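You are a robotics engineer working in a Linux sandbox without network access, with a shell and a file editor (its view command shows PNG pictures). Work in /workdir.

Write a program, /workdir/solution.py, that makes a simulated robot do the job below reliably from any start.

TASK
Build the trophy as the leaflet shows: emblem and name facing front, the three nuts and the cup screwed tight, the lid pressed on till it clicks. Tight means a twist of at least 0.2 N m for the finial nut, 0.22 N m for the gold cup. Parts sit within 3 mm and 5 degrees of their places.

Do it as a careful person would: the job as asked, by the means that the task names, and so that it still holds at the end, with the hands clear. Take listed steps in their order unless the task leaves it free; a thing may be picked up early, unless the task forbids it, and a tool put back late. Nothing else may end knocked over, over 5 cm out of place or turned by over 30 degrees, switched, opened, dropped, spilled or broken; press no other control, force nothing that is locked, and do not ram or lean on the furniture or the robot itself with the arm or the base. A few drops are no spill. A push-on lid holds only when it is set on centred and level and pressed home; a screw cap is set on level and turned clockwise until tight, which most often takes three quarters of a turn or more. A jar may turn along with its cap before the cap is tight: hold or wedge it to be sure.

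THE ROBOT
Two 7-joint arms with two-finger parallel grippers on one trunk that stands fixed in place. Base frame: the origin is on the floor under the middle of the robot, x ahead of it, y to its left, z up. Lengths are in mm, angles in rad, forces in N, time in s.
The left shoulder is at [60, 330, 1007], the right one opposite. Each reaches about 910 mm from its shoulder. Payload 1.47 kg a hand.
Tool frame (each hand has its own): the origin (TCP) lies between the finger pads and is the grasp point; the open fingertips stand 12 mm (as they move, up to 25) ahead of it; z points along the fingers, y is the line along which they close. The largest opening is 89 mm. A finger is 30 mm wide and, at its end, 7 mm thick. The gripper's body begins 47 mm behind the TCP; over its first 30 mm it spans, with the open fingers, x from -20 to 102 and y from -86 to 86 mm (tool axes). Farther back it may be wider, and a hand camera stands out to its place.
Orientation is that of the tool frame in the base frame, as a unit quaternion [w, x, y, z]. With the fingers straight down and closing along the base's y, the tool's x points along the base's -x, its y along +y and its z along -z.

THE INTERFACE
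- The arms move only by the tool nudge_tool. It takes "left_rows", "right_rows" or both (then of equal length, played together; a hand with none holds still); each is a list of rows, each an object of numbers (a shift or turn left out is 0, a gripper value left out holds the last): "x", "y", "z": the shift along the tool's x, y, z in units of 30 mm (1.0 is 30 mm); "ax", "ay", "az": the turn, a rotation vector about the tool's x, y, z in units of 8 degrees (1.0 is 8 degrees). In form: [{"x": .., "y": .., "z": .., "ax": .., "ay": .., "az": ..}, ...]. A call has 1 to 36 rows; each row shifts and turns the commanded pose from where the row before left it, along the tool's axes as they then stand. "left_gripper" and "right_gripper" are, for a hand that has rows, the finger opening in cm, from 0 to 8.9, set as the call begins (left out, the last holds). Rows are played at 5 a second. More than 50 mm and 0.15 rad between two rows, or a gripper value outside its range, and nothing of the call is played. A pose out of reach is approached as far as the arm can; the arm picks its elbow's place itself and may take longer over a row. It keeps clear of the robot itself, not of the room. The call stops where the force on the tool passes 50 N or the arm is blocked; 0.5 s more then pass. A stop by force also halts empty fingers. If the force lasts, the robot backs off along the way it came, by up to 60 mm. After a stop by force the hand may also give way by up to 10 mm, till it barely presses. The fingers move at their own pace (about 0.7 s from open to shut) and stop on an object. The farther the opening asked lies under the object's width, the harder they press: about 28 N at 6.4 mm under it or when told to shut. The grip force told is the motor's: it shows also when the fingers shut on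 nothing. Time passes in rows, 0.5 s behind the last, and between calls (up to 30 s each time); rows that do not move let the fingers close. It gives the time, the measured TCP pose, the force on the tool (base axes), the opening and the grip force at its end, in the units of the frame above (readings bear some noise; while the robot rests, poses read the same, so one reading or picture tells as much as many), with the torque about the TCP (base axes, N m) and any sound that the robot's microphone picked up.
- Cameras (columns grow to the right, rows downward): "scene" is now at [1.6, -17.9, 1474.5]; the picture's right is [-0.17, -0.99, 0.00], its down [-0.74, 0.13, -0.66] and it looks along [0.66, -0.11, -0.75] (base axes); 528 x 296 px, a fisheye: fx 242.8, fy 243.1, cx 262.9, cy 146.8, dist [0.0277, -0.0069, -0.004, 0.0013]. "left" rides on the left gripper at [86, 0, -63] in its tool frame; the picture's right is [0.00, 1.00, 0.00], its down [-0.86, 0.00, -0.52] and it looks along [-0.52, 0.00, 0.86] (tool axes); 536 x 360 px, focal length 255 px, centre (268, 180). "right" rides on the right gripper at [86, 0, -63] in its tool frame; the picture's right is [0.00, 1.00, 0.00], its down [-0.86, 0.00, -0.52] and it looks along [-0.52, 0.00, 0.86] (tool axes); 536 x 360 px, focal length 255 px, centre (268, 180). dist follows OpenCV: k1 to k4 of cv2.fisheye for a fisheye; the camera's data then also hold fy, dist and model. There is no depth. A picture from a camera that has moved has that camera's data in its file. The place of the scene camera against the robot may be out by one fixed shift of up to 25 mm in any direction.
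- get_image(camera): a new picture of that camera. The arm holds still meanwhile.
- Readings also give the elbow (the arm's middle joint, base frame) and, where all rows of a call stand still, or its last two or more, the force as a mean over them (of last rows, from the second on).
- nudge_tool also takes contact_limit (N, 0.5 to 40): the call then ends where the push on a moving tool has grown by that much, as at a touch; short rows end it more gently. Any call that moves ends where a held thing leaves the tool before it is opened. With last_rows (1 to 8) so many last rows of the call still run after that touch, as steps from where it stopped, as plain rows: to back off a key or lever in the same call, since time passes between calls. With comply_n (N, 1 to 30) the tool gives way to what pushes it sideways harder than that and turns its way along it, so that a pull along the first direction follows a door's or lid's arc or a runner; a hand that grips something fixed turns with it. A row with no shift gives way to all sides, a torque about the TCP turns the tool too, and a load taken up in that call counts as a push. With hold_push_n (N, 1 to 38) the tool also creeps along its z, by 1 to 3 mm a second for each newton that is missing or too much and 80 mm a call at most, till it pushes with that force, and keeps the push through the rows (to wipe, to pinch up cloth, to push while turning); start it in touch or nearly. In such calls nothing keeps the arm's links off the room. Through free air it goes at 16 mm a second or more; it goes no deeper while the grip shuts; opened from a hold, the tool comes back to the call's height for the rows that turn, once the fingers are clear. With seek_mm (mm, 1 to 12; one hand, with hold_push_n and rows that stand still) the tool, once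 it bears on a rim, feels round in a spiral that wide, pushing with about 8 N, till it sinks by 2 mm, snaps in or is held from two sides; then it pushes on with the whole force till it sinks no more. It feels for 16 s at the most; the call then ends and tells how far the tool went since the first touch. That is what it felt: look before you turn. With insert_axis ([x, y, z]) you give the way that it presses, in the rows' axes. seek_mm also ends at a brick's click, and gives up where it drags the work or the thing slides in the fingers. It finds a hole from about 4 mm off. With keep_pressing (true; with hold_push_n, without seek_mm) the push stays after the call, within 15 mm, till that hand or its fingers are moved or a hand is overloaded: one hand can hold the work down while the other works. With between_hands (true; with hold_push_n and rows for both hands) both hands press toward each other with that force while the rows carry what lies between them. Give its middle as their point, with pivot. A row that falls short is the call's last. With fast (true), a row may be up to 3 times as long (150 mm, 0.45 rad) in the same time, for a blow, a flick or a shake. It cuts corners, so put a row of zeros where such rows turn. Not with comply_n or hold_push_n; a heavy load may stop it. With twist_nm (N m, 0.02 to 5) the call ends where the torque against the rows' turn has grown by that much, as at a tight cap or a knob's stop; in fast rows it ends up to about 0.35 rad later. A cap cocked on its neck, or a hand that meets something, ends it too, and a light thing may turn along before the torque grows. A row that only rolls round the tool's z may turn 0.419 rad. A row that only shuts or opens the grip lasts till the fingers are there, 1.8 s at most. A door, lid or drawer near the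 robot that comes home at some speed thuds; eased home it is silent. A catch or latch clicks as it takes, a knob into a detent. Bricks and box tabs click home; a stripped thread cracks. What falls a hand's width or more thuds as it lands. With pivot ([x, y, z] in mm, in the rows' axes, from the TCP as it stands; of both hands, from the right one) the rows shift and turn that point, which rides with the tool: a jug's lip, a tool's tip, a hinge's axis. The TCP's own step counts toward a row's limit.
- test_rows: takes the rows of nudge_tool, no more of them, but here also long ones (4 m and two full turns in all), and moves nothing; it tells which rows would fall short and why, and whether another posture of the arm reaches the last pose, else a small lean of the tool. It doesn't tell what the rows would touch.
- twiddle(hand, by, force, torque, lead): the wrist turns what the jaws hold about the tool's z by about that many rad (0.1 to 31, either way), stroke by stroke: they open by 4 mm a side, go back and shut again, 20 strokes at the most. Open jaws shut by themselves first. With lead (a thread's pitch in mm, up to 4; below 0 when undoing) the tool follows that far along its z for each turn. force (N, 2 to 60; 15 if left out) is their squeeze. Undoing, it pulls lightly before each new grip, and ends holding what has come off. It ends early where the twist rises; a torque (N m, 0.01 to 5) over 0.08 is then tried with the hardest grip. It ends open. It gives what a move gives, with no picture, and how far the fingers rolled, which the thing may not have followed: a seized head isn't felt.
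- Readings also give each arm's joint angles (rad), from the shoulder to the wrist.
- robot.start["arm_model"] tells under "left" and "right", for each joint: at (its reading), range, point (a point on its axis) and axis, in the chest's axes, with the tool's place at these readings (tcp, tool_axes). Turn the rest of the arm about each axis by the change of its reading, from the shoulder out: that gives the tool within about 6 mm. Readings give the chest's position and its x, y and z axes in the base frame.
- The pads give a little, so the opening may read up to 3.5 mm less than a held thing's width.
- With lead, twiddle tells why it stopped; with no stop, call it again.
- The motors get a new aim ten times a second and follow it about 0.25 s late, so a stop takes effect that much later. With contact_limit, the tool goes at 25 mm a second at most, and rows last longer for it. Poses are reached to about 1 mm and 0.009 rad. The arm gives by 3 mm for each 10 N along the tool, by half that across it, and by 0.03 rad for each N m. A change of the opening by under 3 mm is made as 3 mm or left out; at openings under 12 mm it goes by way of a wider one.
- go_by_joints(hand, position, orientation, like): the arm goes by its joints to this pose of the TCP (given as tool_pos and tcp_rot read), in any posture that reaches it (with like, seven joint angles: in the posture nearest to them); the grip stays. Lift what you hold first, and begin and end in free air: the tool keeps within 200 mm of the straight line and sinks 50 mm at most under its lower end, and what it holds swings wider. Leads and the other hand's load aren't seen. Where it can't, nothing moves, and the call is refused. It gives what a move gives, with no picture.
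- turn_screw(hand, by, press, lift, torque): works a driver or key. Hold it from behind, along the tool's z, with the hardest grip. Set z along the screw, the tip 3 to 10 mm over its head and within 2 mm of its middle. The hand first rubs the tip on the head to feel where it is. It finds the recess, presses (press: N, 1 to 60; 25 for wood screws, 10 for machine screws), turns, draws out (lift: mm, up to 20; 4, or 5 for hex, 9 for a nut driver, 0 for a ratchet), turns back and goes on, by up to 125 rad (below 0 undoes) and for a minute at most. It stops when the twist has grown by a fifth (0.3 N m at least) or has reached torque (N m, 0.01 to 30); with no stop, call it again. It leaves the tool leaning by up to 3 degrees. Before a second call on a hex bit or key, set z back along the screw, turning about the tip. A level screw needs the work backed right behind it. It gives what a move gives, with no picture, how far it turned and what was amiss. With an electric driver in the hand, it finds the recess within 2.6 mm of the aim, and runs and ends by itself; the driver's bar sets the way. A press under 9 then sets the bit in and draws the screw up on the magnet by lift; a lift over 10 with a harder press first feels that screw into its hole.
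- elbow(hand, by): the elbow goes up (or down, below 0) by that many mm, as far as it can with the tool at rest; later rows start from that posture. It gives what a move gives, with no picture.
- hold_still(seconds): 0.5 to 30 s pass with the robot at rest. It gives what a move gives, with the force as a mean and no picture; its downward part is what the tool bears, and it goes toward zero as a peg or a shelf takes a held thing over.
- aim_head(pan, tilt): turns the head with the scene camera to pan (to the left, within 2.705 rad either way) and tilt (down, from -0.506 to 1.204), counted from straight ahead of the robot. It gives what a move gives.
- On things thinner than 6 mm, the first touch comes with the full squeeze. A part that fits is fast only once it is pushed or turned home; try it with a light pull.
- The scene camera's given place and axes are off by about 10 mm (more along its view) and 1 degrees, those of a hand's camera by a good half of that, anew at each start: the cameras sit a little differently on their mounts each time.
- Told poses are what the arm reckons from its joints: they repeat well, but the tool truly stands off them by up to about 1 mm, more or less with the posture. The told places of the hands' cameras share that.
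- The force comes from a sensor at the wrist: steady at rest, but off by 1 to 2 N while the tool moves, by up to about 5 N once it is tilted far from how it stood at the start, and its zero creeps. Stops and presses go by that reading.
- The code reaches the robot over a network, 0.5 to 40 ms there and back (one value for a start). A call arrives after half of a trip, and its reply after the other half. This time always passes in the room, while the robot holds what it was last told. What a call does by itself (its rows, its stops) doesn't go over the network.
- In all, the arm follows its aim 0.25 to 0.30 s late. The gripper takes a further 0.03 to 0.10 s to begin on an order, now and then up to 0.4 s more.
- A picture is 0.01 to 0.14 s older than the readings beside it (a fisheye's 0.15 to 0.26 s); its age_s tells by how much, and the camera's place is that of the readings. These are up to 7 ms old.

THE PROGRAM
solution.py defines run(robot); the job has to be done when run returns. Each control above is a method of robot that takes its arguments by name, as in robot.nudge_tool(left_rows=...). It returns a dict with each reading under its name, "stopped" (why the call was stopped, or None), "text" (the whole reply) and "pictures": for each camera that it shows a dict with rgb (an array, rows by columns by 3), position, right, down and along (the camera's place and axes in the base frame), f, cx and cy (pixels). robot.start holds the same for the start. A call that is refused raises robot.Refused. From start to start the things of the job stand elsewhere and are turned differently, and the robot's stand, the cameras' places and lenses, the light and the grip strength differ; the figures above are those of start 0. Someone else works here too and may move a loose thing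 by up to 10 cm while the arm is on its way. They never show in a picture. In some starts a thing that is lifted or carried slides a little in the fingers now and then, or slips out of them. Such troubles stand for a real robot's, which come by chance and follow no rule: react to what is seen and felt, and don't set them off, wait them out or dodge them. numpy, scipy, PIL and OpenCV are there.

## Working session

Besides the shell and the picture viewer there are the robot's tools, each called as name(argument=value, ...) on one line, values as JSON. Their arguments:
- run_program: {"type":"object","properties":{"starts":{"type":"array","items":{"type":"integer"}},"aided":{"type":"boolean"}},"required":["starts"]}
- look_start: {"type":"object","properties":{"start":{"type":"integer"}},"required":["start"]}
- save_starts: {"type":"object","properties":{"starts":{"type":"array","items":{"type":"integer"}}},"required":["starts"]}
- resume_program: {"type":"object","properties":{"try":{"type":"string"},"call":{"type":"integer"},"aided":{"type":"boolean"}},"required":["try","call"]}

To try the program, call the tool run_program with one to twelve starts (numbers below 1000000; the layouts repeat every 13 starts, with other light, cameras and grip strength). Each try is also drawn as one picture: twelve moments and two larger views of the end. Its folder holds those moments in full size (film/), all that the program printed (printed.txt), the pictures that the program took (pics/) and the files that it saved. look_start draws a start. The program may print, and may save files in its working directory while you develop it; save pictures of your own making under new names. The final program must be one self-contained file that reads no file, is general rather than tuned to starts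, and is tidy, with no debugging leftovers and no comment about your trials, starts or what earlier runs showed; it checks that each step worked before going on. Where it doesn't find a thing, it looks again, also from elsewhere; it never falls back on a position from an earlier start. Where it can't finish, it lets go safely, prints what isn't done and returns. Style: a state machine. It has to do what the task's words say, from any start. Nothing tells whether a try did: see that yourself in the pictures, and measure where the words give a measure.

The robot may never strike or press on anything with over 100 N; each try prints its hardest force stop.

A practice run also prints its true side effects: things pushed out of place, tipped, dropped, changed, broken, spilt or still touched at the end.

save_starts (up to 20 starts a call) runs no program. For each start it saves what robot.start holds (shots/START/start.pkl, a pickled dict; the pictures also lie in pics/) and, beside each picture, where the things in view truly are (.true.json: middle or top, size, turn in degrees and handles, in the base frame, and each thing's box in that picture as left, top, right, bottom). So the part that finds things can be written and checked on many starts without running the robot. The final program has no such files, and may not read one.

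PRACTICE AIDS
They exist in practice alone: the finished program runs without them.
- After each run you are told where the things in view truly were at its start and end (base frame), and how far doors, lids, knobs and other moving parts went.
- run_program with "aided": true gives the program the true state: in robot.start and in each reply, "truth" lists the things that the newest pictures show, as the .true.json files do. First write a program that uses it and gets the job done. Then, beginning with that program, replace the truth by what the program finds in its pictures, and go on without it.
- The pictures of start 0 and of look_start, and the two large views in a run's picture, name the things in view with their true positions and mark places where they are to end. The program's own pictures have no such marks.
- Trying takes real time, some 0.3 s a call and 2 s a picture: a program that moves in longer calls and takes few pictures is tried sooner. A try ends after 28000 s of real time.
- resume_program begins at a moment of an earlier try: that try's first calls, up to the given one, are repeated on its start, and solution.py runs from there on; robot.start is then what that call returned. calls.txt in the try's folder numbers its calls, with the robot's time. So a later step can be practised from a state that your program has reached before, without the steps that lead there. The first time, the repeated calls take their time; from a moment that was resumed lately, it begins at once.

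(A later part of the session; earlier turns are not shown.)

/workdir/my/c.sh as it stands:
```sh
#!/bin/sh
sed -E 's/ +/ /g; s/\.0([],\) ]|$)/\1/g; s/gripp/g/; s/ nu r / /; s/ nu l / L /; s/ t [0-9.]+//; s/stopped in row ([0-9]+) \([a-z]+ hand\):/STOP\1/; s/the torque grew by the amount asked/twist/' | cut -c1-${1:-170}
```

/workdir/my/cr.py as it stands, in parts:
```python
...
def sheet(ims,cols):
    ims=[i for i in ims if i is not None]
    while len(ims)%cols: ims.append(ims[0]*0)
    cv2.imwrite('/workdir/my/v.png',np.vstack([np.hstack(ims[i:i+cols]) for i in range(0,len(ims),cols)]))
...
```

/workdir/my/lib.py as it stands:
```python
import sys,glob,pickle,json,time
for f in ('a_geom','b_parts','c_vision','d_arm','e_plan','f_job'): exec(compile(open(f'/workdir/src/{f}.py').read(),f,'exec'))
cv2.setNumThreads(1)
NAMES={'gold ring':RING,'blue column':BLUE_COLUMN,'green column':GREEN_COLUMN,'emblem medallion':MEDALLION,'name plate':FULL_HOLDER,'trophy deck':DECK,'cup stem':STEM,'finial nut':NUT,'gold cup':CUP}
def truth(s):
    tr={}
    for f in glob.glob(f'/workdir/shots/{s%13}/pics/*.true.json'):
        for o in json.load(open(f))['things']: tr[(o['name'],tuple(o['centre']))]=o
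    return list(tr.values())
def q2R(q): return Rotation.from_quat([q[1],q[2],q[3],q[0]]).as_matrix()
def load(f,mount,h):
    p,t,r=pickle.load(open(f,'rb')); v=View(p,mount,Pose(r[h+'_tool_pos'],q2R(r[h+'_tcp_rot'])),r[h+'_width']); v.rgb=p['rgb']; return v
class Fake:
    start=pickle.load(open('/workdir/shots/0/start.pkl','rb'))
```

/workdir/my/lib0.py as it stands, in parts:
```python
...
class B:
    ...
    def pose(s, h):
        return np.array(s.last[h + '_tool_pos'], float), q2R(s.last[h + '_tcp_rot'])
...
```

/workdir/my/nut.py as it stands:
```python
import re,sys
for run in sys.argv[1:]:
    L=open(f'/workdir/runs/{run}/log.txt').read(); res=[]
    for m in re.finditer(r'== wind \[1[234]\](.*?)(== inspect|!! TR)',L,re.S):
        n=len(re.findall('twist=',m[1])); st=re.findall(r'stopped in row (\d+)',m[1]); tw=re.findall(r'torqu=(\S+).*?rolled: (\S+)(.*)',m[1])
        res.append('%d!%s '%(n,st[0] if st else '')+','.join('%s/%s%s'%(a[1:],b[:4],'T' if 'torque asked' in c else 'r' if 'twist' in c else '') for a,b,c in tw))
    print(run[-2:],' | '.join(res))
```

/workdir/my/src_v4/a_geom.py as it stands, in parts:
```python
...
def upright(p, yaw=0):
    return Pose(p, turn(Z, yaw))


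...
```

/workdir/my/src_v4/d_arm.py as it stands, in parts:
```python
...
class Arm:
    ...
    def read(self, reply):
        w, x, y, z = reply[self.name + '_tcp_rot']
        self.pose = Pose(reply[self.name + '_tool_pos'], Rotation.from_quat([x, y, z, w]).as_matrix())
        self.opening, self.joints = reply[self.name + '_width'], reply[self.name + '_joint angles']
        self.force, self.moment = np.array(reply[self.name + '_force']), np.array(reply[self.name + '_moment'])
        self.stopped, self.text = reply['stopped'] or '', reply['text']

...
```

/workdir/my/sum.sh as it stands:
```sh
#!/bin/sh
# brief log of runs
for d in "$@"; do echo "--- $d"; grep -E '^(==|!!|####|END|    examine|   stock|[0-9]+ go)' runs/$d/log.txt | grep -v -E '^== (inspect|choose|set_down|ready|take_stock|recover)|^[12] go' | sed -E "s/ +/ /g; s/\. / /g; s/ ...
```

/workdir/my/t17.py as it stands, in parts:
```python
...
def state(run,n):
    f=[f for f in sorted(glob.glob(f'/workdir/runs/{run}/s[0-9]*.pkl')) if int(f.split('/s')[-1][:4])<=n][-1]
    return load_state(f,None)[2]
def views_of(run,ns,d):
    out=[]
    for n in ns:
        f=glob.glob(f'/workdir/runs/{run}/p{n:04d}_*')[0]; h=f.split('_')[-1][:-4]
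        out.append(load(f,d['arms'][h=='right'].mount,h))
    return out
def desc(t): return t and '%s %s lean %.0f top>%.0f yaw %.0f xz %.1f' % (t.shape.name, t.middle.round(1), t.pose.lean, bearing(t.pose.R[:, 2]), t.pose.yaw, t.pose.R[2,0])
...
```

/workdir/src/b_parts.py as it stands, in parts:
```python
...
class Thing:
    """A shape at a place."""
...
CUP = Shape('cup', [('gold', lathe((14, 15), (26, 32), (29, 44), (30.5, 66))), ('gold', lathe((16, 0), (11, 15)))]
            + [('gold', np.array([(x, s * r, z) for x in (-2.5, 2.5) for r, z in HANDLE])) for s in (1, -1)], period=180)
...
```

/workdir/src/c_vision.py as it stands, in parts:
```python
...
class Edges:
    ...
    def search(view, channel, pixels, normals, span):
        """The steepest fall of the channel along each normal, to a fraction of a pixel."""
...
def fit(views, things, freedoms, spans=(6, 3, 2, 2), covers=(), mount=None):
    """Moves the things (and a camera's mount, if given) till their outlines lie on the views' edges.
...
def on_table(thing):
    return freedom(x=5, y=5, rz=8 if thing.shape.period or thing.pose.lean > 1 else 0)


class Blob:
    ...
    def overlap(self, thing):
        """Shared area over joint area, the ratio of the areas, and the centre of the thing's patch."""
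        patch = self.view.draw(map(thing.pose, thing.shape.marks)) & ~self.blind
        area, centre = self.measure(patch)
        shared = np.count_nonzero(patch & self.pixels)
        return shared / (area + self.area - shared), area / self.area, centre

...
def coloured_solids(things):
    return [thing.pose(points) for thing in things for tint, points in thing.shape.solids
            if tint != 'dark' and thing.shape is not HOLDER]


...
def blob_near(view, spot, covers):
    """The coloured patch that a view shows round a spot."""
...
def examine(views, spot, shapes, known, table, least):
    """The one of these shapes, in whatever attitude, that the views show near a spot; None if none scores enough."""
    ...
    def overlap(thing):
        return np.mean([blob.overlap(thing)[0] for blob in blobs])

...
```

```bash
cd /workdir && my/sum.sh 030_start51 | sed -n '/\[12\]/,$p' | head -70
```

```text
== fetch [12] right nut [ 638.8 -229.3 753 ] yaw 0 | w 25.7 az 30 tilt 0 -> rear nut 
== offer [12] 
!! TROUBLE the nut left the fingers
== lose [12] 
 examine [842 370 756] ['nut'] -> None 
 examine [826 165 761] ['nut'] -> None 
 examine [842 370 756] ['nut'] -> None 
 examine [826 165 761] ['nut'] -> None 
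 stock 740 7 fallen [] missing ['nut']
== fetch [12] right nut [ 622.7 -282.9 753 ] yaw 0 | w 25.7 az 0 tilt 0 -> rear nut 
== offer [12] 
!! TROUBLE the nut left the fingers
== lose [12] 
481 go r posit=[590, -520, 1120] > [590.2, -520.5, 1120.7] F [1, -0.2, -0.3] Mz -0.01 w 88.4 t 833.0 
 examine [ 688 -195 750] ['nut'] -> nut [ 686.4 -195 753 ] yaw 0 [([687, -195, 753], 58, 0)]
 examine [842 371 755] ['nut'] -> None 
 examine [826 165 761] ['nut'] -> None 
 examine [842 371 756] ['nut'] -> None 
 examine [826 165 761] ['nut'] -> None 
 stock 740 7 fallen [] missing ['nut']
== fetch [12] right nut [ 686.3 -194.9 753 ] yaw 0 | w 25.7 az -45 tilt 0 -> rear nut 
== offer [12] 
== start_thread [12] 
== wind [12] 
== tighten [12] 
== fetch [13] right nut [ 681.3 -314.1 753 ] yaw 0 | w 25.7 az 0 tilt 0 -> right nut 
== offer [13] 
== start_thread [13] 
== wind [13] 
== tighten [13] 
647 go l posit=[590, 520, 1120] > [589.3, 520.5, 1120.6] F [1, -1.9, -0.3] Mz 0.01 w 88.8 t 1210.4 
 examine [842 370 755] ['nut'] -> None 
 examine [826 165 761] ['nut'] -> None 
 examine [842 371 756] ['nut'] -> None 
 examine [826 165 761] ['nut'] -> None 
 stock 740 5 fallen [] missing ['nut']
724 go r posit=[590, -520, 1120] > [589.9, -519.5, 1120.2] F [0.4, 0.1, -0.6] Mz -0.02 w 88.8 t 1335.9 
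 examine [842 370 755] ['nut'] -> None 
 examine [826 165 761] ['nut'] -> None 
 examine [842 371 756] ['nut'] -> None 
 examine [826 165 761] ['nut'] -> None 
 stock 740 5 fallen [] missing ['nut']
789 go l posit=[590, 520, 1120] > [590.3, 520, 1120] F [0.6, -1.4, -0.4] Mz 0.0 w 88.8 t 1444.2 
 examine [842 371 755] ['nut'] -> None 
 examine [826 165 761] ['nut'] -> None 
 examine [842 371 757] ['nut'] -> None 
 examine [826 165 761] ['nut'] -> None 
 stock 740 5 fallen [] missing ['nut']
== give_up [14] 
END real 2366 cpu 115
```

```bash
cd /workdir && grep -n "TROUBLE the nut left" runs/030_start51/log.txt; awk '/== fetch \[12\]/{c++} c==1' runs/030_start51/log.txt | head -22 | my/c.sh 220;  awk '/== fetch \[12\]/{c++} c==2' runs/030_start51/log.txt | head -18 | my/c.sh 220; grep -A1 -E "^ *locate" runs/030_start40/log.txt | grep locate | cut -c1-70 | tail -12
```

```text
529:!! TROUBLE the nut left the fingers
630:!! TROUBLE the nut left the fingers
== fetch [12] right nut [ 638.8 -229.3 753. ] lean 0 top>0 yaw 0 | w 25.7 az 30 tilt 0 -> rear nut 
378 rows=10 g=4.37 > [639, -229.1, 823.2] F [0.2, -0.2, -0.1] Mz 0 w 43.6 
379 picture right
 shows nut 0.95/63 at [ 639.1 -229.7 753. ] yaw 0 lean 0 moved [ 0.3 -0.4 0. ] [([639, -230, 753], -61, 0)]
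380 rows=2 > [638.9, -229.7, 807.5] F [0.3, -0.2, -0.3] Mz 0 w 43.6 
381 rows=8 conta=5 > [638.9, -230, 768.1] F [0.3, -0.6, -0.1] Mz -0.01 w 43.6 
382 rows=1 g=1.77 > [638.9, -230, 768.3] F [0.3, -0.6, 0] Mz -0.01 w 26.1 
383 rows=3 > [638.4, -230.6, 808.2] F [0.2, 0, -0.8] Mz -0.01 w 26.1 
== offer [12] 
384 rows=23 > [663.4, -151.6, 916.8] F [0.5, -0.5, -0.4] Mz -0.01 w 15.2 heard: thud STOP14 the held thing left the tool
!! TROUBLE the nut left the fingers
== lose [12] 
385 rows=1 g=3.57 > [663.7, -151.7, 916.9] F [0.3, -0.3, -0.2] Mz 0 w 35.3 heard: thud
386 rows=1 > [663.2, -151.7, 926.7] F [0.4, -0.3, -0.4] Mz -0.01 w 35.3 
== take_stock [12] 
387 rows=14 g=8.9 > [719.9, -400.1, 1010.8] F [0.2, -0.4, 0.1] Mz 0.04 w 88.8 
388 picture right
389 rows=9 g=8.9 > [720, -140.1, 1010] F [0.8, -0.5, 0.2] Mz 0.04 w 88.8 
390 picture right
391 rows=10 g=8.9 > [640.3, -228.9, 929.9] F [0.6, -0.3, -0.1] Mz 0 w 88.8 
392 picture right
393 rows=21 g=8.9 > [639.9, -260, 929.7] F [0.2, -0.4, -0.3] Mz 0 w 88.8 
== fetch [12] right nut [ 622.7 -282.9 753. ] lean 0 top>0 yaw 0 | w 25.7 az 0 tilt 0 -> rear nut 
465 rows=11 g=4.37 > [623.3, -282.4, 821.6] F [0.8, 0.4, -0.5] Mz 0 w 43.9 
466 picture right
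 shows nut 0.98/64 at [ 623. -283.6 753. ] yaw 0 lean 0 moved [ 0.4 -0.7 0. ] [([623, -283, 753], -109, 0)]
467 rows=1 > [624.1, -283.4, 807.5] F [0.7, 0.1, -0.4] Mz -0.01 w 43.9 
468 rows=8 conta=5 > [623.5, -283.6, 766.9] F [0.3, -0.1, 0.2] Mz 0 w 43.9 
469 rows=1 g=1.77 > [623.4, -283.8, 766.7] F [0.5, 0.2, -0.4] Mz -0.01 w 25.7 
470 rows=3 > [623.7, -284.2, 807.6] F [0.6, -0.3, -1] Mz -0.01 w 25.7 
== offer [12] 
471 rows=27 > [650.5, -193.8, 905.7] F [0.5, 0.1, -0.1] Mz 0 w 17.5 heard: thud STOP14 the held thing left the tool
!! TROUBLE the nut left the fingers
== lose [12] 
472 rows=1 g=3.57 > [650.6, -193.6, 905.6] F [0.2, -0.1, -0.3] Mz -0.01 w 35.6 
473 rows=1 > [650.6, -194.4, 916] F [0.4, -0.1, -0.5] Mz -0.01 w 35.6 
== take_stock [12] 
474 rows=10 g=8.9 > [719.8, -399.3, 1010.4] F [0.5, -0.3, 0.1] Mz 0.05 w 88.4 
475 picture right
476 rows=9 g=8.9 > [720.4, -139.9, 1009.9] F [0.9, -0.4, 0.1] Mz 0.04 w 88.4 
    locate base 0.84/289 at [632.4 -53.  810.5] yaw 0.6 lean 0.0 moved
    locate base 0.80/289 at [632.4 -52.7 810.5] yaw 0.4 lean 0.0 moved
    locate base 0.80/290 at [632.2 -52.9 810.5] yaw 0.6 lean 0.0 moved
    locate base 0.82/292 at [632.  -53.1 810.5] yaw 0.6 lean 0.0 moved
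    locate base 0.85/289 at [631.9 -52.8 810.5] yaw 0.5 lean 0.0 moved
    locate base 0.89/289 at [632.  -52.9 810.5] yaw 0.5 lean 0.0 moved
    locate base 0.88/295 at [631.9 -53.1 810.5] yaw 0.7 lean 0.0 moved
    locate base 0.79/292 at [632.  -52.6 810.5] yaw 0.6 lean 0.0 moved
    locate base 0.84/292 at [631.9 -53.3 810.5] yaw 0.5 lean 0.0 moved
    locate base 0.86/289 at [632.1 -53.1 810.5] yaw 0.5 lean 0.0 moved
    locate base 0.91/289 at [632.  -52.9 810.5] yaw 0.7 lean 0.0 moved
    locate base 0.85/289 at [631.7 -52.9 810.5] yaw 0.5 lean 0.0 moved
```

```bash
cd /workdir && for s in 39 44 47; do grep -B14 "TROUBLE the fingers missed" runs/030_start$s/log.txt | sed -n '/== fetch/,$p' | my/c.sh 200; done; grep -B28 "TROUBLE the cup is not where it was set" runs/030_start42/log.txt | sed -n '/== fetch/,$p' | my/c.sh 200
```

```text
== fetch [3] left ring [604.1 176.9 745.8] lean 0 top>0 yaw 0 | w 35 az -15 tilt 8 -> lower right ring 
288 L rows=12 g=5.3 > [602.8, 177.3, 822.8] F [0.2, -0.1, -0.5] Mz 0.01 w 52.8 
289 picture left
 shows ring 0.97/90 at [604.5 177.1 745.8] yaw 0 lean 0 moved [0.4 0.1 0. ] [([604, 177, 746], -105, 0)]
290 L rows=1 > [603.8, 177.4, 808.4] F [0.2, -0.3, -0.4] Mz 0.01 w 52.8 
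291 L rows=9 conta=5 > [603.3, 177.6, 766.4] F [0.3, -0.5, -0.5] Mz 0.02 w 52.4 
292 L rows=1 g=2.7 > [603.3, 177.5, 767.4] F [0, -0.9, 0.4] Mz 0.02 w 26.8 
!! TROUBLE the fingers missed the ring
== fetch [0] left ring [602.9 38.8 745.8] lean 0 top>0 yaw 0 | w 35 az -30 tilt 0 -> [696. 465.] az 40 tilt 0 lean 0 hold [ 0. 0. 25.8] 
28 rows=9 > [589.9, -518.6, 1020.6] F [0, -0.2, 0.3] Mz 0 w 88.9 
29 L rows=20 g=5.3 > [604, 38.6, 819.5] F [-0.2, 0.4, 0.5] Mz 0.01 w 52.9 
30 picture left
 shows ring 0.72/99 at [602.9 39.2 745.8] yaw 0 lean 0 moved [0. 0.3 0. ] [([603, 39, 746], -82, 0)]
31 L rows=1 > [603.3, 39.2, 804.9] F [-0.5, 0.3, 0.2] Mz 0 w 52.9 
32 L rows=8 conta=5 > [603.1, 39.2, 766.4] F [0, 0.2, 0] Mz 0 w 52.9 
33 L rows=1 g=2.7 > [603.4, 39.2, 766.4] F [-0.3, 0, 0] Mz 0 w 26.6 
!! TROUBLE the fingers missed the ring
== fetch [2] left ring [633.5 125.8 745.8] lean 0 top>0 yaw 0 | w 35 az -15 tilt 16 -> lower rear ring 
152 L rows=10 g=5.3 > [632.2, 126.2, 824.8] F [-0.2, 0.1, 0.3] Mz -0.01 w 52.8 
153 picture left
 shows ring 0.95/82 at [633.8 125.5 745.8] yaw 0 lean 0 moved [ 0.3 -0.3 0. ] [([634, 126, 746], -115, 0)]
154 L rows=2 > [632.1, 126, 809.5] F [-0.5, -0.6, 1] Mz 0.02 w 52.8 
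155 L rows=9 conta=5 > [632.1, 125.8, 769.7] F [-0.4, 0, 0.4] Mz 0.01 w 52.8 
156 L rows=1 g=2.7 > [632, 125.8, 769.7] F [-0.4, 0.1, 0.4] Mz 0 w 26.7 
!! TROUBLE the fingers missed the ring
== fetch [17] right cup [ 839.8 -423. 773. ] lean 0 top>0 yaw -14 | w 60.8 az 31 tilt 32 -> [ 741. -285.] az -35 tilt 32 lean 0 hold [-36.7 0. 66.7] 
472 rows=15 g=7.88 > [835.4, -425.7, 870.7] F [-0.7, -0.5, -0.3] Mz 0.01 w 78.7 
473 picture right
 shows cup 0.94/209 at [ 839.6 -422.3 773. ] yaw -14.3 lean 0 moved [-0.2 0.7 0. ] [([839, -423, 773], -104, 0)]
474 rows=1 > [836.3, -424.6, 856.3] F [-0.4, -0.3, -0.1] Mz 0.01 w 78.7 
475 rows=9 conta=5 > [836.3, -424.7, 815.8] F [-0.5, -0.7, -0.1] Mz 0.04 w 78.7 
476 rows=1 g=5.28 > [836.3, -424.4, 816.2] F [-0.4, -0.1, 0.1] Mz 0.02 w 58.8 
477 rows=3 > [835.4, -424.3, 855.7] F [-0.3, -0.2, -1.8] Mz 0.02 w 58.8 
== set_down [17] 
478 rows=10 > [737.6, -283.9, 871.5] F [-0.4, -0.5, -1.1] Mz 0.06 w 58.8 
479 picture right
 check_hold cup 0.94/174 at [ 741.5 -285.9 826.6] yaw -80.2 lean 0.3 moved [ 0. -0. -1.7] [([741, -286, 828], -170, 0)]
480 rows=3 > [737.6, -282.9, 839.8] F [-0.5, -0.4, -1] Mz 0.08 w 58.8 
481 rows=12 conta=4 > [738.3, -283.2, 816.1] F [0.2, -0.3, -0.1] Mz 0.06 w 58.8 TOUCH11
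482 rows=1 g=7.88 > [738.2, -283.3, 816.1] F [-0.4, -0.1, -0.1] Mz 0.05 w 78.5 
483 rows=4 > [738.2, -282.9, 871.4] F [-0.2, -0.8, -0.3] Mz 0.08 w 78.5 
484 rows=12 g=8.9 > [737.6, -297.2, 873.3] F [-0.3, -0.4, 0.3] Mz 0 w 88.3 
485 picture right
486 rows=16 g=8.9 > [741.2, -284.7, 874.2] F [-0.5, -0.3, -0.2] Mz 0.01 w 88.3 
487 picture right
488 rows=16 g=8.9 > [736.2, -273.5, 872.9] F [-0.5, -0.5, -0.3] Mz 0 w 88.3 
489 picture right
 examine [ 742. -285. 773.] ['cup'] -> None [('gold cup', [742, -285, 773], -170, 0)]
!! TROUBLE the cup is not where it was set down
```

```bash
cd /workdir && cat > my/drops.py <<'EOF'
import re,sys,glob
for f in sorted(glob.glob('/workdir/runs/0[23][0-9]_*/log.txt')):
    if f.split('/')[-2][:3] in ('025','026','027','028'): continue
    L=open(f).read().split('\n')
    for i,l in enumerate(L):
        if 'left the fingers' in l and l.startswith('!!'):
            m=re.search(r'> \[(.*?)\]',L[i-1]); p=[round(float(x)) for x in m[1].split(',')]
            st=[x for x in L[:i] if x.startswith('==')][-1][3:14]
            ex=[]
            for x in L[i:]:
                if x.startswith('   stock') or x.startswith('== choose'): break
                if 'examine' in x and 'None' not in x: ex.append(re.sub(r' +',' ',x.split('->')[1].split('top>')[0]))
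            print(f.split('/')[-2][:3],f.split('/')[-2][-2:],l[15:-17],st,p,ex or re.sub(' +',' ',x)[-40:])
EOF
python3 my/drops.py
```

```text
023 14 ring set_down [8 [692, 107, 895] , ('plate holder', 630, 417)] missing []
023 18 ring offer [3]  [629, 0, 928] , ('plate holder', 610, 386)] missing []
023 18 ring set_down [3 [656, 120, 903] , ('plate holder', 610, 387)] missing []
024 29 nut set_down [0 [597, -145, 850] 22), ('lid', 692, -415)] missing ['nut']
024 29 name plate offer [0]  [621, 343, 880] 9, -421), ('lid', 692, -414)] missing []
024 30 blue column offer [6]  [711, 59, 911] der', 653, 352)] missing ['blue column']
024 36 nut set_down [0 [597, -347, 853] 9, -410), ('lid', 714, -377)] missing []
024 36 nut offer [12]  [635, -361, 886] , ('plate holder', 608, 392)] missing []
024 36 nut offer [13]  [569, -263, 814] , ('plate holder', 608, 392)] missing []
024 36 nut fetch [13]  [610, -254, 808] , ('plate holder', 608, 392)] missing []
024 36 nut offer [13]  [568, -245, 912] , ('plate holder', 608, 392)] missing []
029 14 ring offer [9]   [642, 185, 928] [' ring [626.2 223.8 745.8] lean 0 ']
029 18 ring fetch [2] l [626, 107, 809] [' ring [624.2 94.1 745.8] lean 0 ']
029 18 deck fetch [11]  [781, -226, 820] [' deck [ 782.6 -225.7 774. ] lean 0 ']
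029 23 nut set_down [0 [650, -460, 823] [' nut [ 646.7 -370. 750.4] lean 134 ']
029 23 nut fetch [0] r [641, -356, 814] [' nut [ 648.4 -381.9 753.7] lean 87 ']
029 34 lid offer [18]  [687, -389, 957] [' lid [ 684.4 -407.9 758.5] lean 0 ']
030 39 nut set_down [0 [605, -386, 821] [' nut [ 600.3 -326.9 753.2] lean 171 ']
030 46 blue column fetch [7] l [780, 102, 852] [' blue column [769.5 155.6 753.5] lean 90 ']
030 48 nut set_down [0 [648, -292, 816] [' nut [ 599.2 -296.9 754.1] lean 86 ']
030 48 ring offer [3]   [602, -9, 928] [' ring [641.4 149.2 746.7] lean 3 ', ' lid [ 651.6 -370.5 758.5] lean 0 ']
030 48 nut offer [12]  [593, -435, 878] [' nut [ 595.4 -448. 750.6] lean 123 ']
030 48 lid offer [18]  [648, -289, 1048] [' lid [ 663.5 -395.9 755.5] lean 132 ']
030 51 blue column offer [7]   [717, 86, 927] [' blue column [706.8 56. 753.5] lean 90 ']
030 51 nut offer [12]  [663, -152, 917]  stock 740 7 fallen [] missing ['nut']
030 51 nut offer [12]  [650, -194, 906] [' nut [ 686.4 -195. 753. ] lean 0 ']
```

```bash
cd /workdir && for s in 39 41 42 43 44 45 46 47 48 49; do echo "$s $(head -1 runs/030_start$s/printed.txt) $(sed -n '/== tighten \[17\]/,$p' runs/030_start$s/log.txt | grep 'shows cup' | head -1 | sed -E 's/ +/ /g' | cut -c1-130)"; done; python3 - <<'EOF'
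import re,glob
for s in (39,41,42,43,44,45,46,47,48,49):
    L=open(f'/workdir/runs/030_start{s}/log.txt').read()
    m=re.search(r'== start_thread \[17\](.*?)(== inspect|!! TR)',L,re.S); out=[]
    for l in m[1].split('\n'):
        if l.startswith('=='): out.append('|'+l[3:7])
        g=re.search(r'nu r rows=(\d+)(.*?) > \[.*?, .*?, (.*?)\] F \[(.*?), (.*?), .*?\] Mz (\S+) w (\S+)',l)
        if g:
            st=re.search(r'stopped in row (\d+)',l)
            if 'twist' in g[2]: out.append('S%s%s(w%s)'%(g[1],st and '!'+st[1]+' '+g[6] or '',g[7][:-2]) if st else 's'+g[1])
            elif '|tigh' in out and g[1]=='1' and 'grip' not in g[2]: out.append(g[6].replace('0.','.'))
            elif int(g[1])>3 and len(out)==0 and 'conta' not in g[2]: out.append('first%s'%g[1])
    print(s,' '.join(out)[:330])
EOF
python3 my/nut.py $(ls runs | grep 030_); for s in 39 41 42 43 44 45 46 47 48 49; do sed -n '/== press/,/== inspect/p' runs/030_start$s/log.txt | grep -B1 -E "snap|click" | head -1 | sed -E 's/.*F \[[^,]*, [^,]*, ([^]]*)\].*/\1/' | tr '\n' ' '; done
```

```text
39 cup yaw [118]  shows cup 0.77/196 at [635.8 -53.8 956. ] yaw -0.5 lean 0.0 moved [0.1 0.6 0. ] [([635.0, -54.0, 956.0], -90.0, 0)]
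41 cup yaw [34]  shows cup 0.79/210 at [637. -53. 956.] yaw -10.1 lean 0.0 moved [0.3 0.7 0. ] [([637.0, -54.0, 956.0], -100.0, 0)]
42 cup yaw [34]  shows cup 0.81/212 at [636.9 -53.5 956. ] yaw -26.9 lean 0.0 moved [-0.3 0.6 0. ] [([637.0, -53.0, 956.0], 63.0, 0)]
43 cup yaw [118]  shows cup 0.89/194 at [634.8 -53.6 956. ] yaw -82.3 lean 0.0 moved [-0.1 0.4 0. ] 
44 cup yaw [34]  shows cup 0.84/213 at [634.6 -53.7 956. ] yaw -84.6 lean 0.0 moved [-0.4 0.5 0. ] 
45 cup yaw [34]  shows cup 0.91/206 at [634.5 -52.5 956. ] yaw -11.5 lean 0.0 moved [0.5 0.2 0. ] 
46 cup yaw [118]  shows cup 0.86/212 at [635.1 -52.8 956. ] yaw -67.4 lean 0.0 moved [-0.5 0.3 0. ] 
47 cup yaw [118]  shows cup 0.79/204 at [634.3 -54.4 956. ] yaw 4.1 lean 0.0 moved [-0.7 0.3 0. ] 
48 cup yaw [34]  shows cup 0.80/203 at [632.7 -53.4 956. ] yaw 2.2 lean 0.0 moved [-0.3 0.3 0. ] [([633.0, -54.0, 956.0], -88.0, 0)]
49 cup yaw [118]  shows cup 0.89/211 at [636.2 -54. 956. ] yaw 76.9 lean 0.0 moved [0.1 0.2 0. ] 
39 first8 |wind s7 s11 s11 s11 s11 s11 s11 s11 S11!7 -0.24(w58) |tigh .34
41 first10 |wind s7 s11 s11 s11 s11 s11 s11 S11!10 -0.01(w59) |tigh .03 .03 .03 .03 .04 .03 .02 .59
42 first12 |wind s7 s11 s11 s11 s11 s11 s11 S11!8 -0.04(w60) |tigh .05 -.02 .05 .06 .05 .02 .3
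43 first8 |wind s7 s11 s11 s11 s11 s11 s11 S11!10 0.09(w59) |tigh .81
44 first10 |wind s7 s11 s11 s11 s11 s11 s11 S11!11 -0.32(w60) |tigh .6
45 first12 |wind s7 s11 s11 s11 s11 s11 s11 S11!7 0.04(w58) |tigh .04 -.01 .04 .03 .01 -.02 .47
46 first8 |wind s7 s11 s11 s11 s11 s11 s11 S11!9 0.06(w58) |tigh .06 .05 .05 .06 .05 .04 .28 .06 .06 .05 .05 .11 .77
47 first8 |wind s7 s11 s11 s11 s11 s11 s11 s11 S11!6 -0.18(w60) |tigh .16 .12 .21 .29
48 first10 |wind s7 s11 s11 s11 s11 s11 s11 S11!8 -0.04(w60) |tigh .04 -.02 -.01 .05 .07 .17 .14 .41
49 first8 |wind s7 s11 s11 s11 s11 s11 s11 S11!9 0.04(w58) |tigh .08 .06 .04 .06 .08 .06 .08 .08 .07 .05 .08 .04 .04 .08 .07 .08 -.01 .04 .05 .03 S6!6 0.08(w60) |tigh -.01 .04 .08 -.01 .06 .08 -.01 .33 .63
39 7!13 .3/0.15T | 7!12 .3/0.99,.3/0.15T | 7!14 .3/0.15T
40 
41 7!13 .3/0.15T | 7!11 .3/0.99,.3/0.34T | 7!14 .3/0.01T
42 7!13 .3/0.15T | 7!14 .3/0.0T | 7!15 .3/0.15T
43 7!12 .3/0.15T | 7!11 .3/0.97,.3/0.34T | 7!15 .3/0.33T
44 7!13 .3/0.99,.3/0.99,.25/0.99,.25/0.99,.22/0.01T,.3/0.50 | 7!12 .3/0.33T | 8!14 .3/0.99,.3/0.99,.25/0.99,.25/0.99,.22/0.99,.22/0.99,.3/0.99,.3/0.99,.25/0.97,.25/0.99,.22/0.99,.22/0.66T,.3/0.50
45 7!13 .3/0.99,.3/0.99,.25/0.01T | 7!12 .3/0.01T | 7!15 .3/0.99,.3/0.26T
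46 7!12 .3/0.17T | 7!12 .3/0.99,.3/0.17T | 7!14 .3/0.33T
47 7!8 .3/0.99,.3/0.99,.25/0.0T | 7!12 .3/0.97,.3/0.80T | 7!15 .3/0.99,.3/0.99,.25/0.99,.25/0.01T
48 7!13 .3/0.99,.3/0.15T | 7!12 .3/0.99,.3/0.99,.25/0.36T | 7!15 .3/0.01T
49 7!12 .3/0.99,.3/0.99,.25/0.03T | 7!12 .3/0.33T | 7!14 .3/0.01T
51 7!12 .3/0.33T | 7!12 .3/0.76T
13.0 9.8 18.5 16.5 17.0 17.3 10.1 8.0 17.7 16.7 
```

```bash
cd /workdir && python3 - <<'EOF'
import pickle,glob,os,re
for d in sorted(glob.glob('runs/0[23][490]_*')):
    if d[5:8] not in('024','029','030'): continue
    fs={'left':[],'right':[]}
    for f in glob.glob(d+'/p0*.pkl'):
        if os.path.getsize(f)==0: continue
        h=f.split('_')[-1][:-4]
        try: p,t,r=pickle.load(open(f,'rb'))
        except Exception: continue
        if r[h+'_gripper_force']>5: fs[h].append(r[h+'_gripper_force'])
    print(d[5:], {h:max(v,default=0) for h,v in fs.items()})
EOF
sed -n '/== tighten \[14\]/,/== inspect/p' runs/030_start44/log.txt | my/c.sh 330 | head -24
```

```text
024_start26 {'left': 27.9, 'right': 27.7}
024_start28 {'left': 22.3, 'right': 0}
024_start29 {'left': 0, 'right': 0}
024_start30 {'left': 28.0, 'right': 0}
024_start32 {'left': 24.9, 'right': 0}
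024_start36 {'left': 23.7, 'right': 0}
029_start14 {'left': 28.0, 'right': 27.1}
029_start17 {'left': 27.9, 'right': 27.4}
029_start18 {'left': 24.6, 'right': 23.9}
029_start20 {'left': 28.9, 'right': 20.5}
029_start23 {'left': 28.2, 'right': 0}
029_start25 {'left': 28.0, 'right': 27.6}
029_start28 {'left': 21.8, 'right': 21.8}
029_start29 {'left': 27.8, 'right': 22.3}
029_start32 {'left': 25.0, 'right': 24.8}
029_start34 {'left': 28.1, 'right': 19.7}
029_start35 {'left': 27.9, 'right': 27.6}
029_start37 {'left': 23.1, 'right': 18.2}
030_start39 {'left': 27.8, 'right': 19.2}
030_start40 {'left': 26.4, 'right': 0}
030_start41 {'left': 28.0, 'right': 27.7}
030_start42 {'left': 28.3, 'right': 27.8}
030_start43 {'left': 28.5, 'right': 16.9}
030_start44 {'left': 21.5, 'right': 20.9}
030_start45 {'left': 23.8, 'right': 23.9}
030_start46 {'left': 28.4, 'right': 24.4}
030_start47 {'left': 27.4, 'right': 20.8}
030_start48 {'left': 27.9, 'right': 28.1}
030_start49 {'left': 28.0, 'right': 27.3}
030_start51 {'left': 28.0, 'right': 27.2}
== tighten [14] 
488 tw r by=1 force=25 torqu=0.3 lead=1.25 > [604, -4.5, 899.6] F [0, 0, -0.4] Mz -0.01 w 39.2 fingers rolled: 0.995 strokes: 2
489 tw r by=1 force=25 torqu=0.3 lead=1.25 > [604, -4.6, 899.9] F [-0.1, 0.2, -0.4] Mz 0 w 38.9 fingers rolled: 0.995 strokes: 1
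490 tw r by=1 force=25 torqu=0.25 lead=1.25 > [604, -4.6, 899.7] F [-0.1, 0.3, -0.4] Mz -0.01 w 38.9 fingers rolled: 0.995 strokes: 1
491 tw r by=1 force=25 torqu=0.25 lead=1.25 > [604.1, -4.4, 899.6] F [-0.1, 0.1, -0.4] Mz 0 w 38.9 fingers rolled: 0.995 strokes: 1
492 tw r by=1 force=25 torqu=0.22 lead=1.25 > [604.3, -4.2, 899.6] F [0.1, 0.1, -0.3] Mz -0.02 w 38.5 fingers rolled: 0.995 strokes: 1
493 tw r by=1 force=25 torqu=0.22 lead=1.25 > [604.2, -4.3, 899.4] F [0, 0.1, -0.3] Mz -0.01 w 38.9 fingers rolled: 0.995 strokes: 1
494 rows=16 g=3.37 > [604.2, -4.4, 899.3] F [0.2, 0.2, -0.4] Mz 0 w 33.5 
495 rows=15 twist=0.13 g=0.57 > [603.5, -4.3, 899.2] F [-1.7, 0.2, -0.2] Mz -0.09 w 25.6 STOP5 twist
== tighten [14] 
496 tw r by=1 force=25 torqu=0.3 lead=1.25 > [603.9, -4.4, 899] F [0.3, 0.2, -0.5] Mz -0.01 w 38.2 fingers rolled: 0.995 strokes: 1
497 tw r by=1 force=25 torqu=0.3 lead=1.25 > [604.1, -4.5, 898.6] F [0.1, 0.5, -0.5] Mz -0.01 w 39.6 fingers rolled: 0.995 strokes: 2
498 tw r by=1 force=25 torqu=0.25 lead=1.25 > [603.6, -4.7, 898.1] F [0.2, 0.5, -0.3] Mz 0 w 38.9 fingers rolled: 0.977 strokes: 2
499 tw r by=1 force=25 torqu=0.25 lead=1.25 > [603.7, -4.4, 898.1] F [0.2, 0.4, -0.4] Mz -0.01 w 38.9 fingers rolled: 0.995 strokes: 2
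500 tw r by=1 force=25 torqu=0.22 lead=1.25 > [603.7, -4.8, 898.1] F [0.2, 0.4, -0.3] Mz -0.01 w 38.9 fingers rolled: 0.995 strokes: 1
501 tw r by=1 force=25 torqu=0.22 lead=1.25 > [603.8, -4.7, 898.3] F [0.1, 0.3, -0.3] Mz 0 w 39.2 fingers rolled: 0.663 strokes: 2 stopped: the twist at the wrist rose to the torque asked for
502 tw r by=0.5 force=25 torqu=0.3 lead=1.25 > [603.8, -4.7, 898.3] F [0.1, 0.4, -0.3] Mz -0.02 w 38.9 fingers rolled: 0.506 strokes: 1
503 rows=1 g=3.57 > [603.8, -4.7, 898.3] F [0.1, 0.4, -0.3] Mz -0.01 w 35.6 
504 rows=2 > [604, -4.6, 920.8] F [0.2, 0.2, -0.5] Mz -0.01 w 35.6 
== inspect [14] 
```

```bash
cd /workdir && cat my/t17.py my/t18.py my/cr.py; ls runs/030_start42 | grep -E '^s04[6-9]|^s05[0-3]'; my/sum.sh 030_start42 | sed -n '/where it was set/,+6p'
```

```text
exec(open('/workdir/my/lib.py').read())
import io
exec(open('/workdir/my/dev.py').read().split('LOG = [None]')[0].split('import pickle, os, re, time, io')[1])
def state(run,n):
    f=[f for f in sorted(glob.glob(f'/workdir/runs/{run}/s[0-9]*.pkl')) if int(f.split('/s')[-1][:4])<=n][-1]
    return load_state(f,None)[2]
def views_of(run,ns,d):
    out=[]
    for n in ns:
        f=glob.glob(f'/workdir/runs/{run}/p{n:04d}_*')[0]; h=f.split('_')[-1][:-4]
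        out.append(load(f,d['arms'][h=='right'].mount,h))
    return out
def desc(t): return t and '%s %s lean %.0f top>%.0f yaw %.0f xz %.1f' % (t.shape.name, t.middle.round(1), t.pose.lean, bearing(t.pose.R[:, 2]), t.pose.yaw, t.pose.R[2,0])
if __name__=='__main__':
  import re
  for run in sys.argv[1:]:
    pics=[]
    for line in open(f'/workdir/runs/{run}/log.txt'):
        m=re.match(r'(\d+) picture',line)
        if m: pics.append(int(m[1]))
        m=re.match(r'    examine \[(.*?)\] (\[.*?\]) -> (.*)',line)
        if m:
            spot=np.array(m[1].split(),float); d=state(run,pics[-1]); b=d['bench']; shapes=[k for k in KIT if k.name in eval(m[2])]
            vs=views_of(run,pics[-3:],d)
            known=[t for t in b.trophy+b.loose if not (t.shape in shapes and (b.spares(t.shape)==[t] or flat(t.middle-spot)<60))]
            t=examine(vs,spot,shapes,known,740); print(run,pics[-1],m[3][:62],'| now',desc(t))
__name__='x'
exec(open('/workdir/my/t17.py').read())
import re,inspect
src=open('/workdir/src/c_vision.py').read(); a=src.index('def examine('); b=src.index('def faces_show')
exec(re.sub(r'    return thing if score.*', '    return score, thing', src[a:b]).replace('return None','return 0, None'))
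for run in sys.argv[1:]:
    pics=[]; out=[]; seen=set()
    for line in open(f'/workdir/runs/{run}/log.txt'):
        m=re.match(r'(\d+) picture',line)
        if m: pics.append(int(m[1]))
        m=re.match(r'    examine \[(.*?)\] (\[.*?\]) -> (.*)',line)
        if m:
            spot=np.array(m[1].split(),float); key=tuple(np.round(spot/15))
            if key in seen or (m[3].startswith('None') and spot[0]<800 and 'cup' not in m[2]): continue
            seen.add(key); d=state(run,pics[-1]); b=d['bench']; shapes=[k for k in KIT if k.name in eval(m[2])]
            vs=views_of(run,pics[-3:],d)
            known=[t for t in b.trophy+b.loose if not (t.shape in shapes and (b.spares(t.shape)==[t] or flat(t.middle-spot)<25))]
            sc,t=examine(vs,spot,shapes,known,740)
            out.append('%d:%s(%d,%d)%.2f%s'%(pics[-1],t.shape.name[:4] if t else '-',spot[0],spot[1],sc,'*' if spot[0]>815 else ''))
    print(run[2:].replace('start',''),' '.join(out))
import pickle,glob,cv2,numpy as np,re
def crop(run,n,c,half=45,out=230):
    p,t,r=pickle.load(open(glob.glob(f'/workdir/runs/{run}/p{n:04d}_*')[0],'rb'))
    d=np.array(c)-p['position']; u=p['cx']+p['f']*(d@p['right'])/(d@p['along']); v=p['cy']+p['f']*(d@p['down'])/(d@p['along'])
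    h=int(half*p['f']/(d@p['along']))
    if not(0<u<536 and 0<v<360): return None
    im=np.ascontiguousarray(cv2.resize(cv2.getRectSubPix(p['rgb'],(2*h,2*h),(u,v)),(out,out),interpolation=cv2.INTER_CUBIC)[...,::-1]); cv2.putText(im,str(n),(3,14),0,0.45,(0,0,255),1); return im
def sheet(ims,cols):
    ims=[i for i in ims if i is not None]
    while len(ims)%cols: ims.append(ims[0]*0)
    cv2.imwrite('/workdir/my/v.png',np.vstack([np.hstack(ims[i:i+cols]) for i in range(0,len(ims),cols)]))
def pics(run,a,b,h=''): return [n for n in sorted(int(f.split('/p')[-1][:4]) for f in glob.glob(f'/workdir/runs/{run}/p[0-9]*{h}*.pkl')) if a<=n<=b]
s0469_inspect.pkl
s0471_choose.pkl
s0489_recover.pkl
s0490_take_stock.pkl
s0534_choose.pkl
s0534_inspect.pkl
!! TROUBLE the cup is not where it was set down
 examine [874 360 755] ['cup'] -> None 
 examine [876 150 761] ['cup'] -> None 
 examine [ 735 -288 753] ['cup'] -> cup [ 741.4 -285.4 773 ] yaw 100 [([742, -285, 773], -170, 0)]
 stock 740 3 fallen [] missing []
== fetch [17] right cup [ 741.4 -285.4 773 ] yaw 100 | w 60.8 az -140 tilt 0 -> cup 
== offer [17] 
```

```bash
cd /workdir/my && cat > t19.py <<'EOF'
__name__='x'
exec(open('/workdir/my/t17.py').read()); exec(open('/workdir/my/cr.py').read())
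run='030_start42'; d=state(run,489); b=d['bench']; vs=views_of(run,[485,487,489],d)
spot=np.array([742,-285,773.]); covers=coloured_solids(b.known); ims=[]
prior=b.passing[0]; print(desc(prior))
for v in vs:
    bl=blob_near(v,spot,covers); im=v.rgb[...,::-1].copy(); c=cv2.findContours(bl.pixels.astype(np.uint8),cv2.RETR_LIST,cv2.CHAIN_APPROX_NONE)[0]; cv2.drawContours(im,c,-1,(255,0,255),1); ims.append(cv2.resize(im,None,fx=.75,fy=.75)); print(bl.area, bl.overlap(prior)[0])
sheet(ims,3)
t=Thing(CUP,upright(prior.pose.p,prior.pose.yaw)); print(fit(vs,[t],[on_table(t)]), desc(t))
print(desc(examine(vs,spot,[CUP],b.known,740,0)))
EOF
python3 t19.py
```

```text
cup [ 742.  -285.1  772.9] lean 0 top>-176 yaw -80 xz 0.0
8441.0 0.8971812940422806
7877.0 0.9430144858134802
8592.0 0.9035484889965252
[(0.799347471451876, 613)] cup [ 741.7 -285.6  772.9] lean 0 top>0 yaw -80 xz 0.0
cup [ 744.4 -282.8  785.8] lean 155 top>-143 yaw -73 xz 0.2
```

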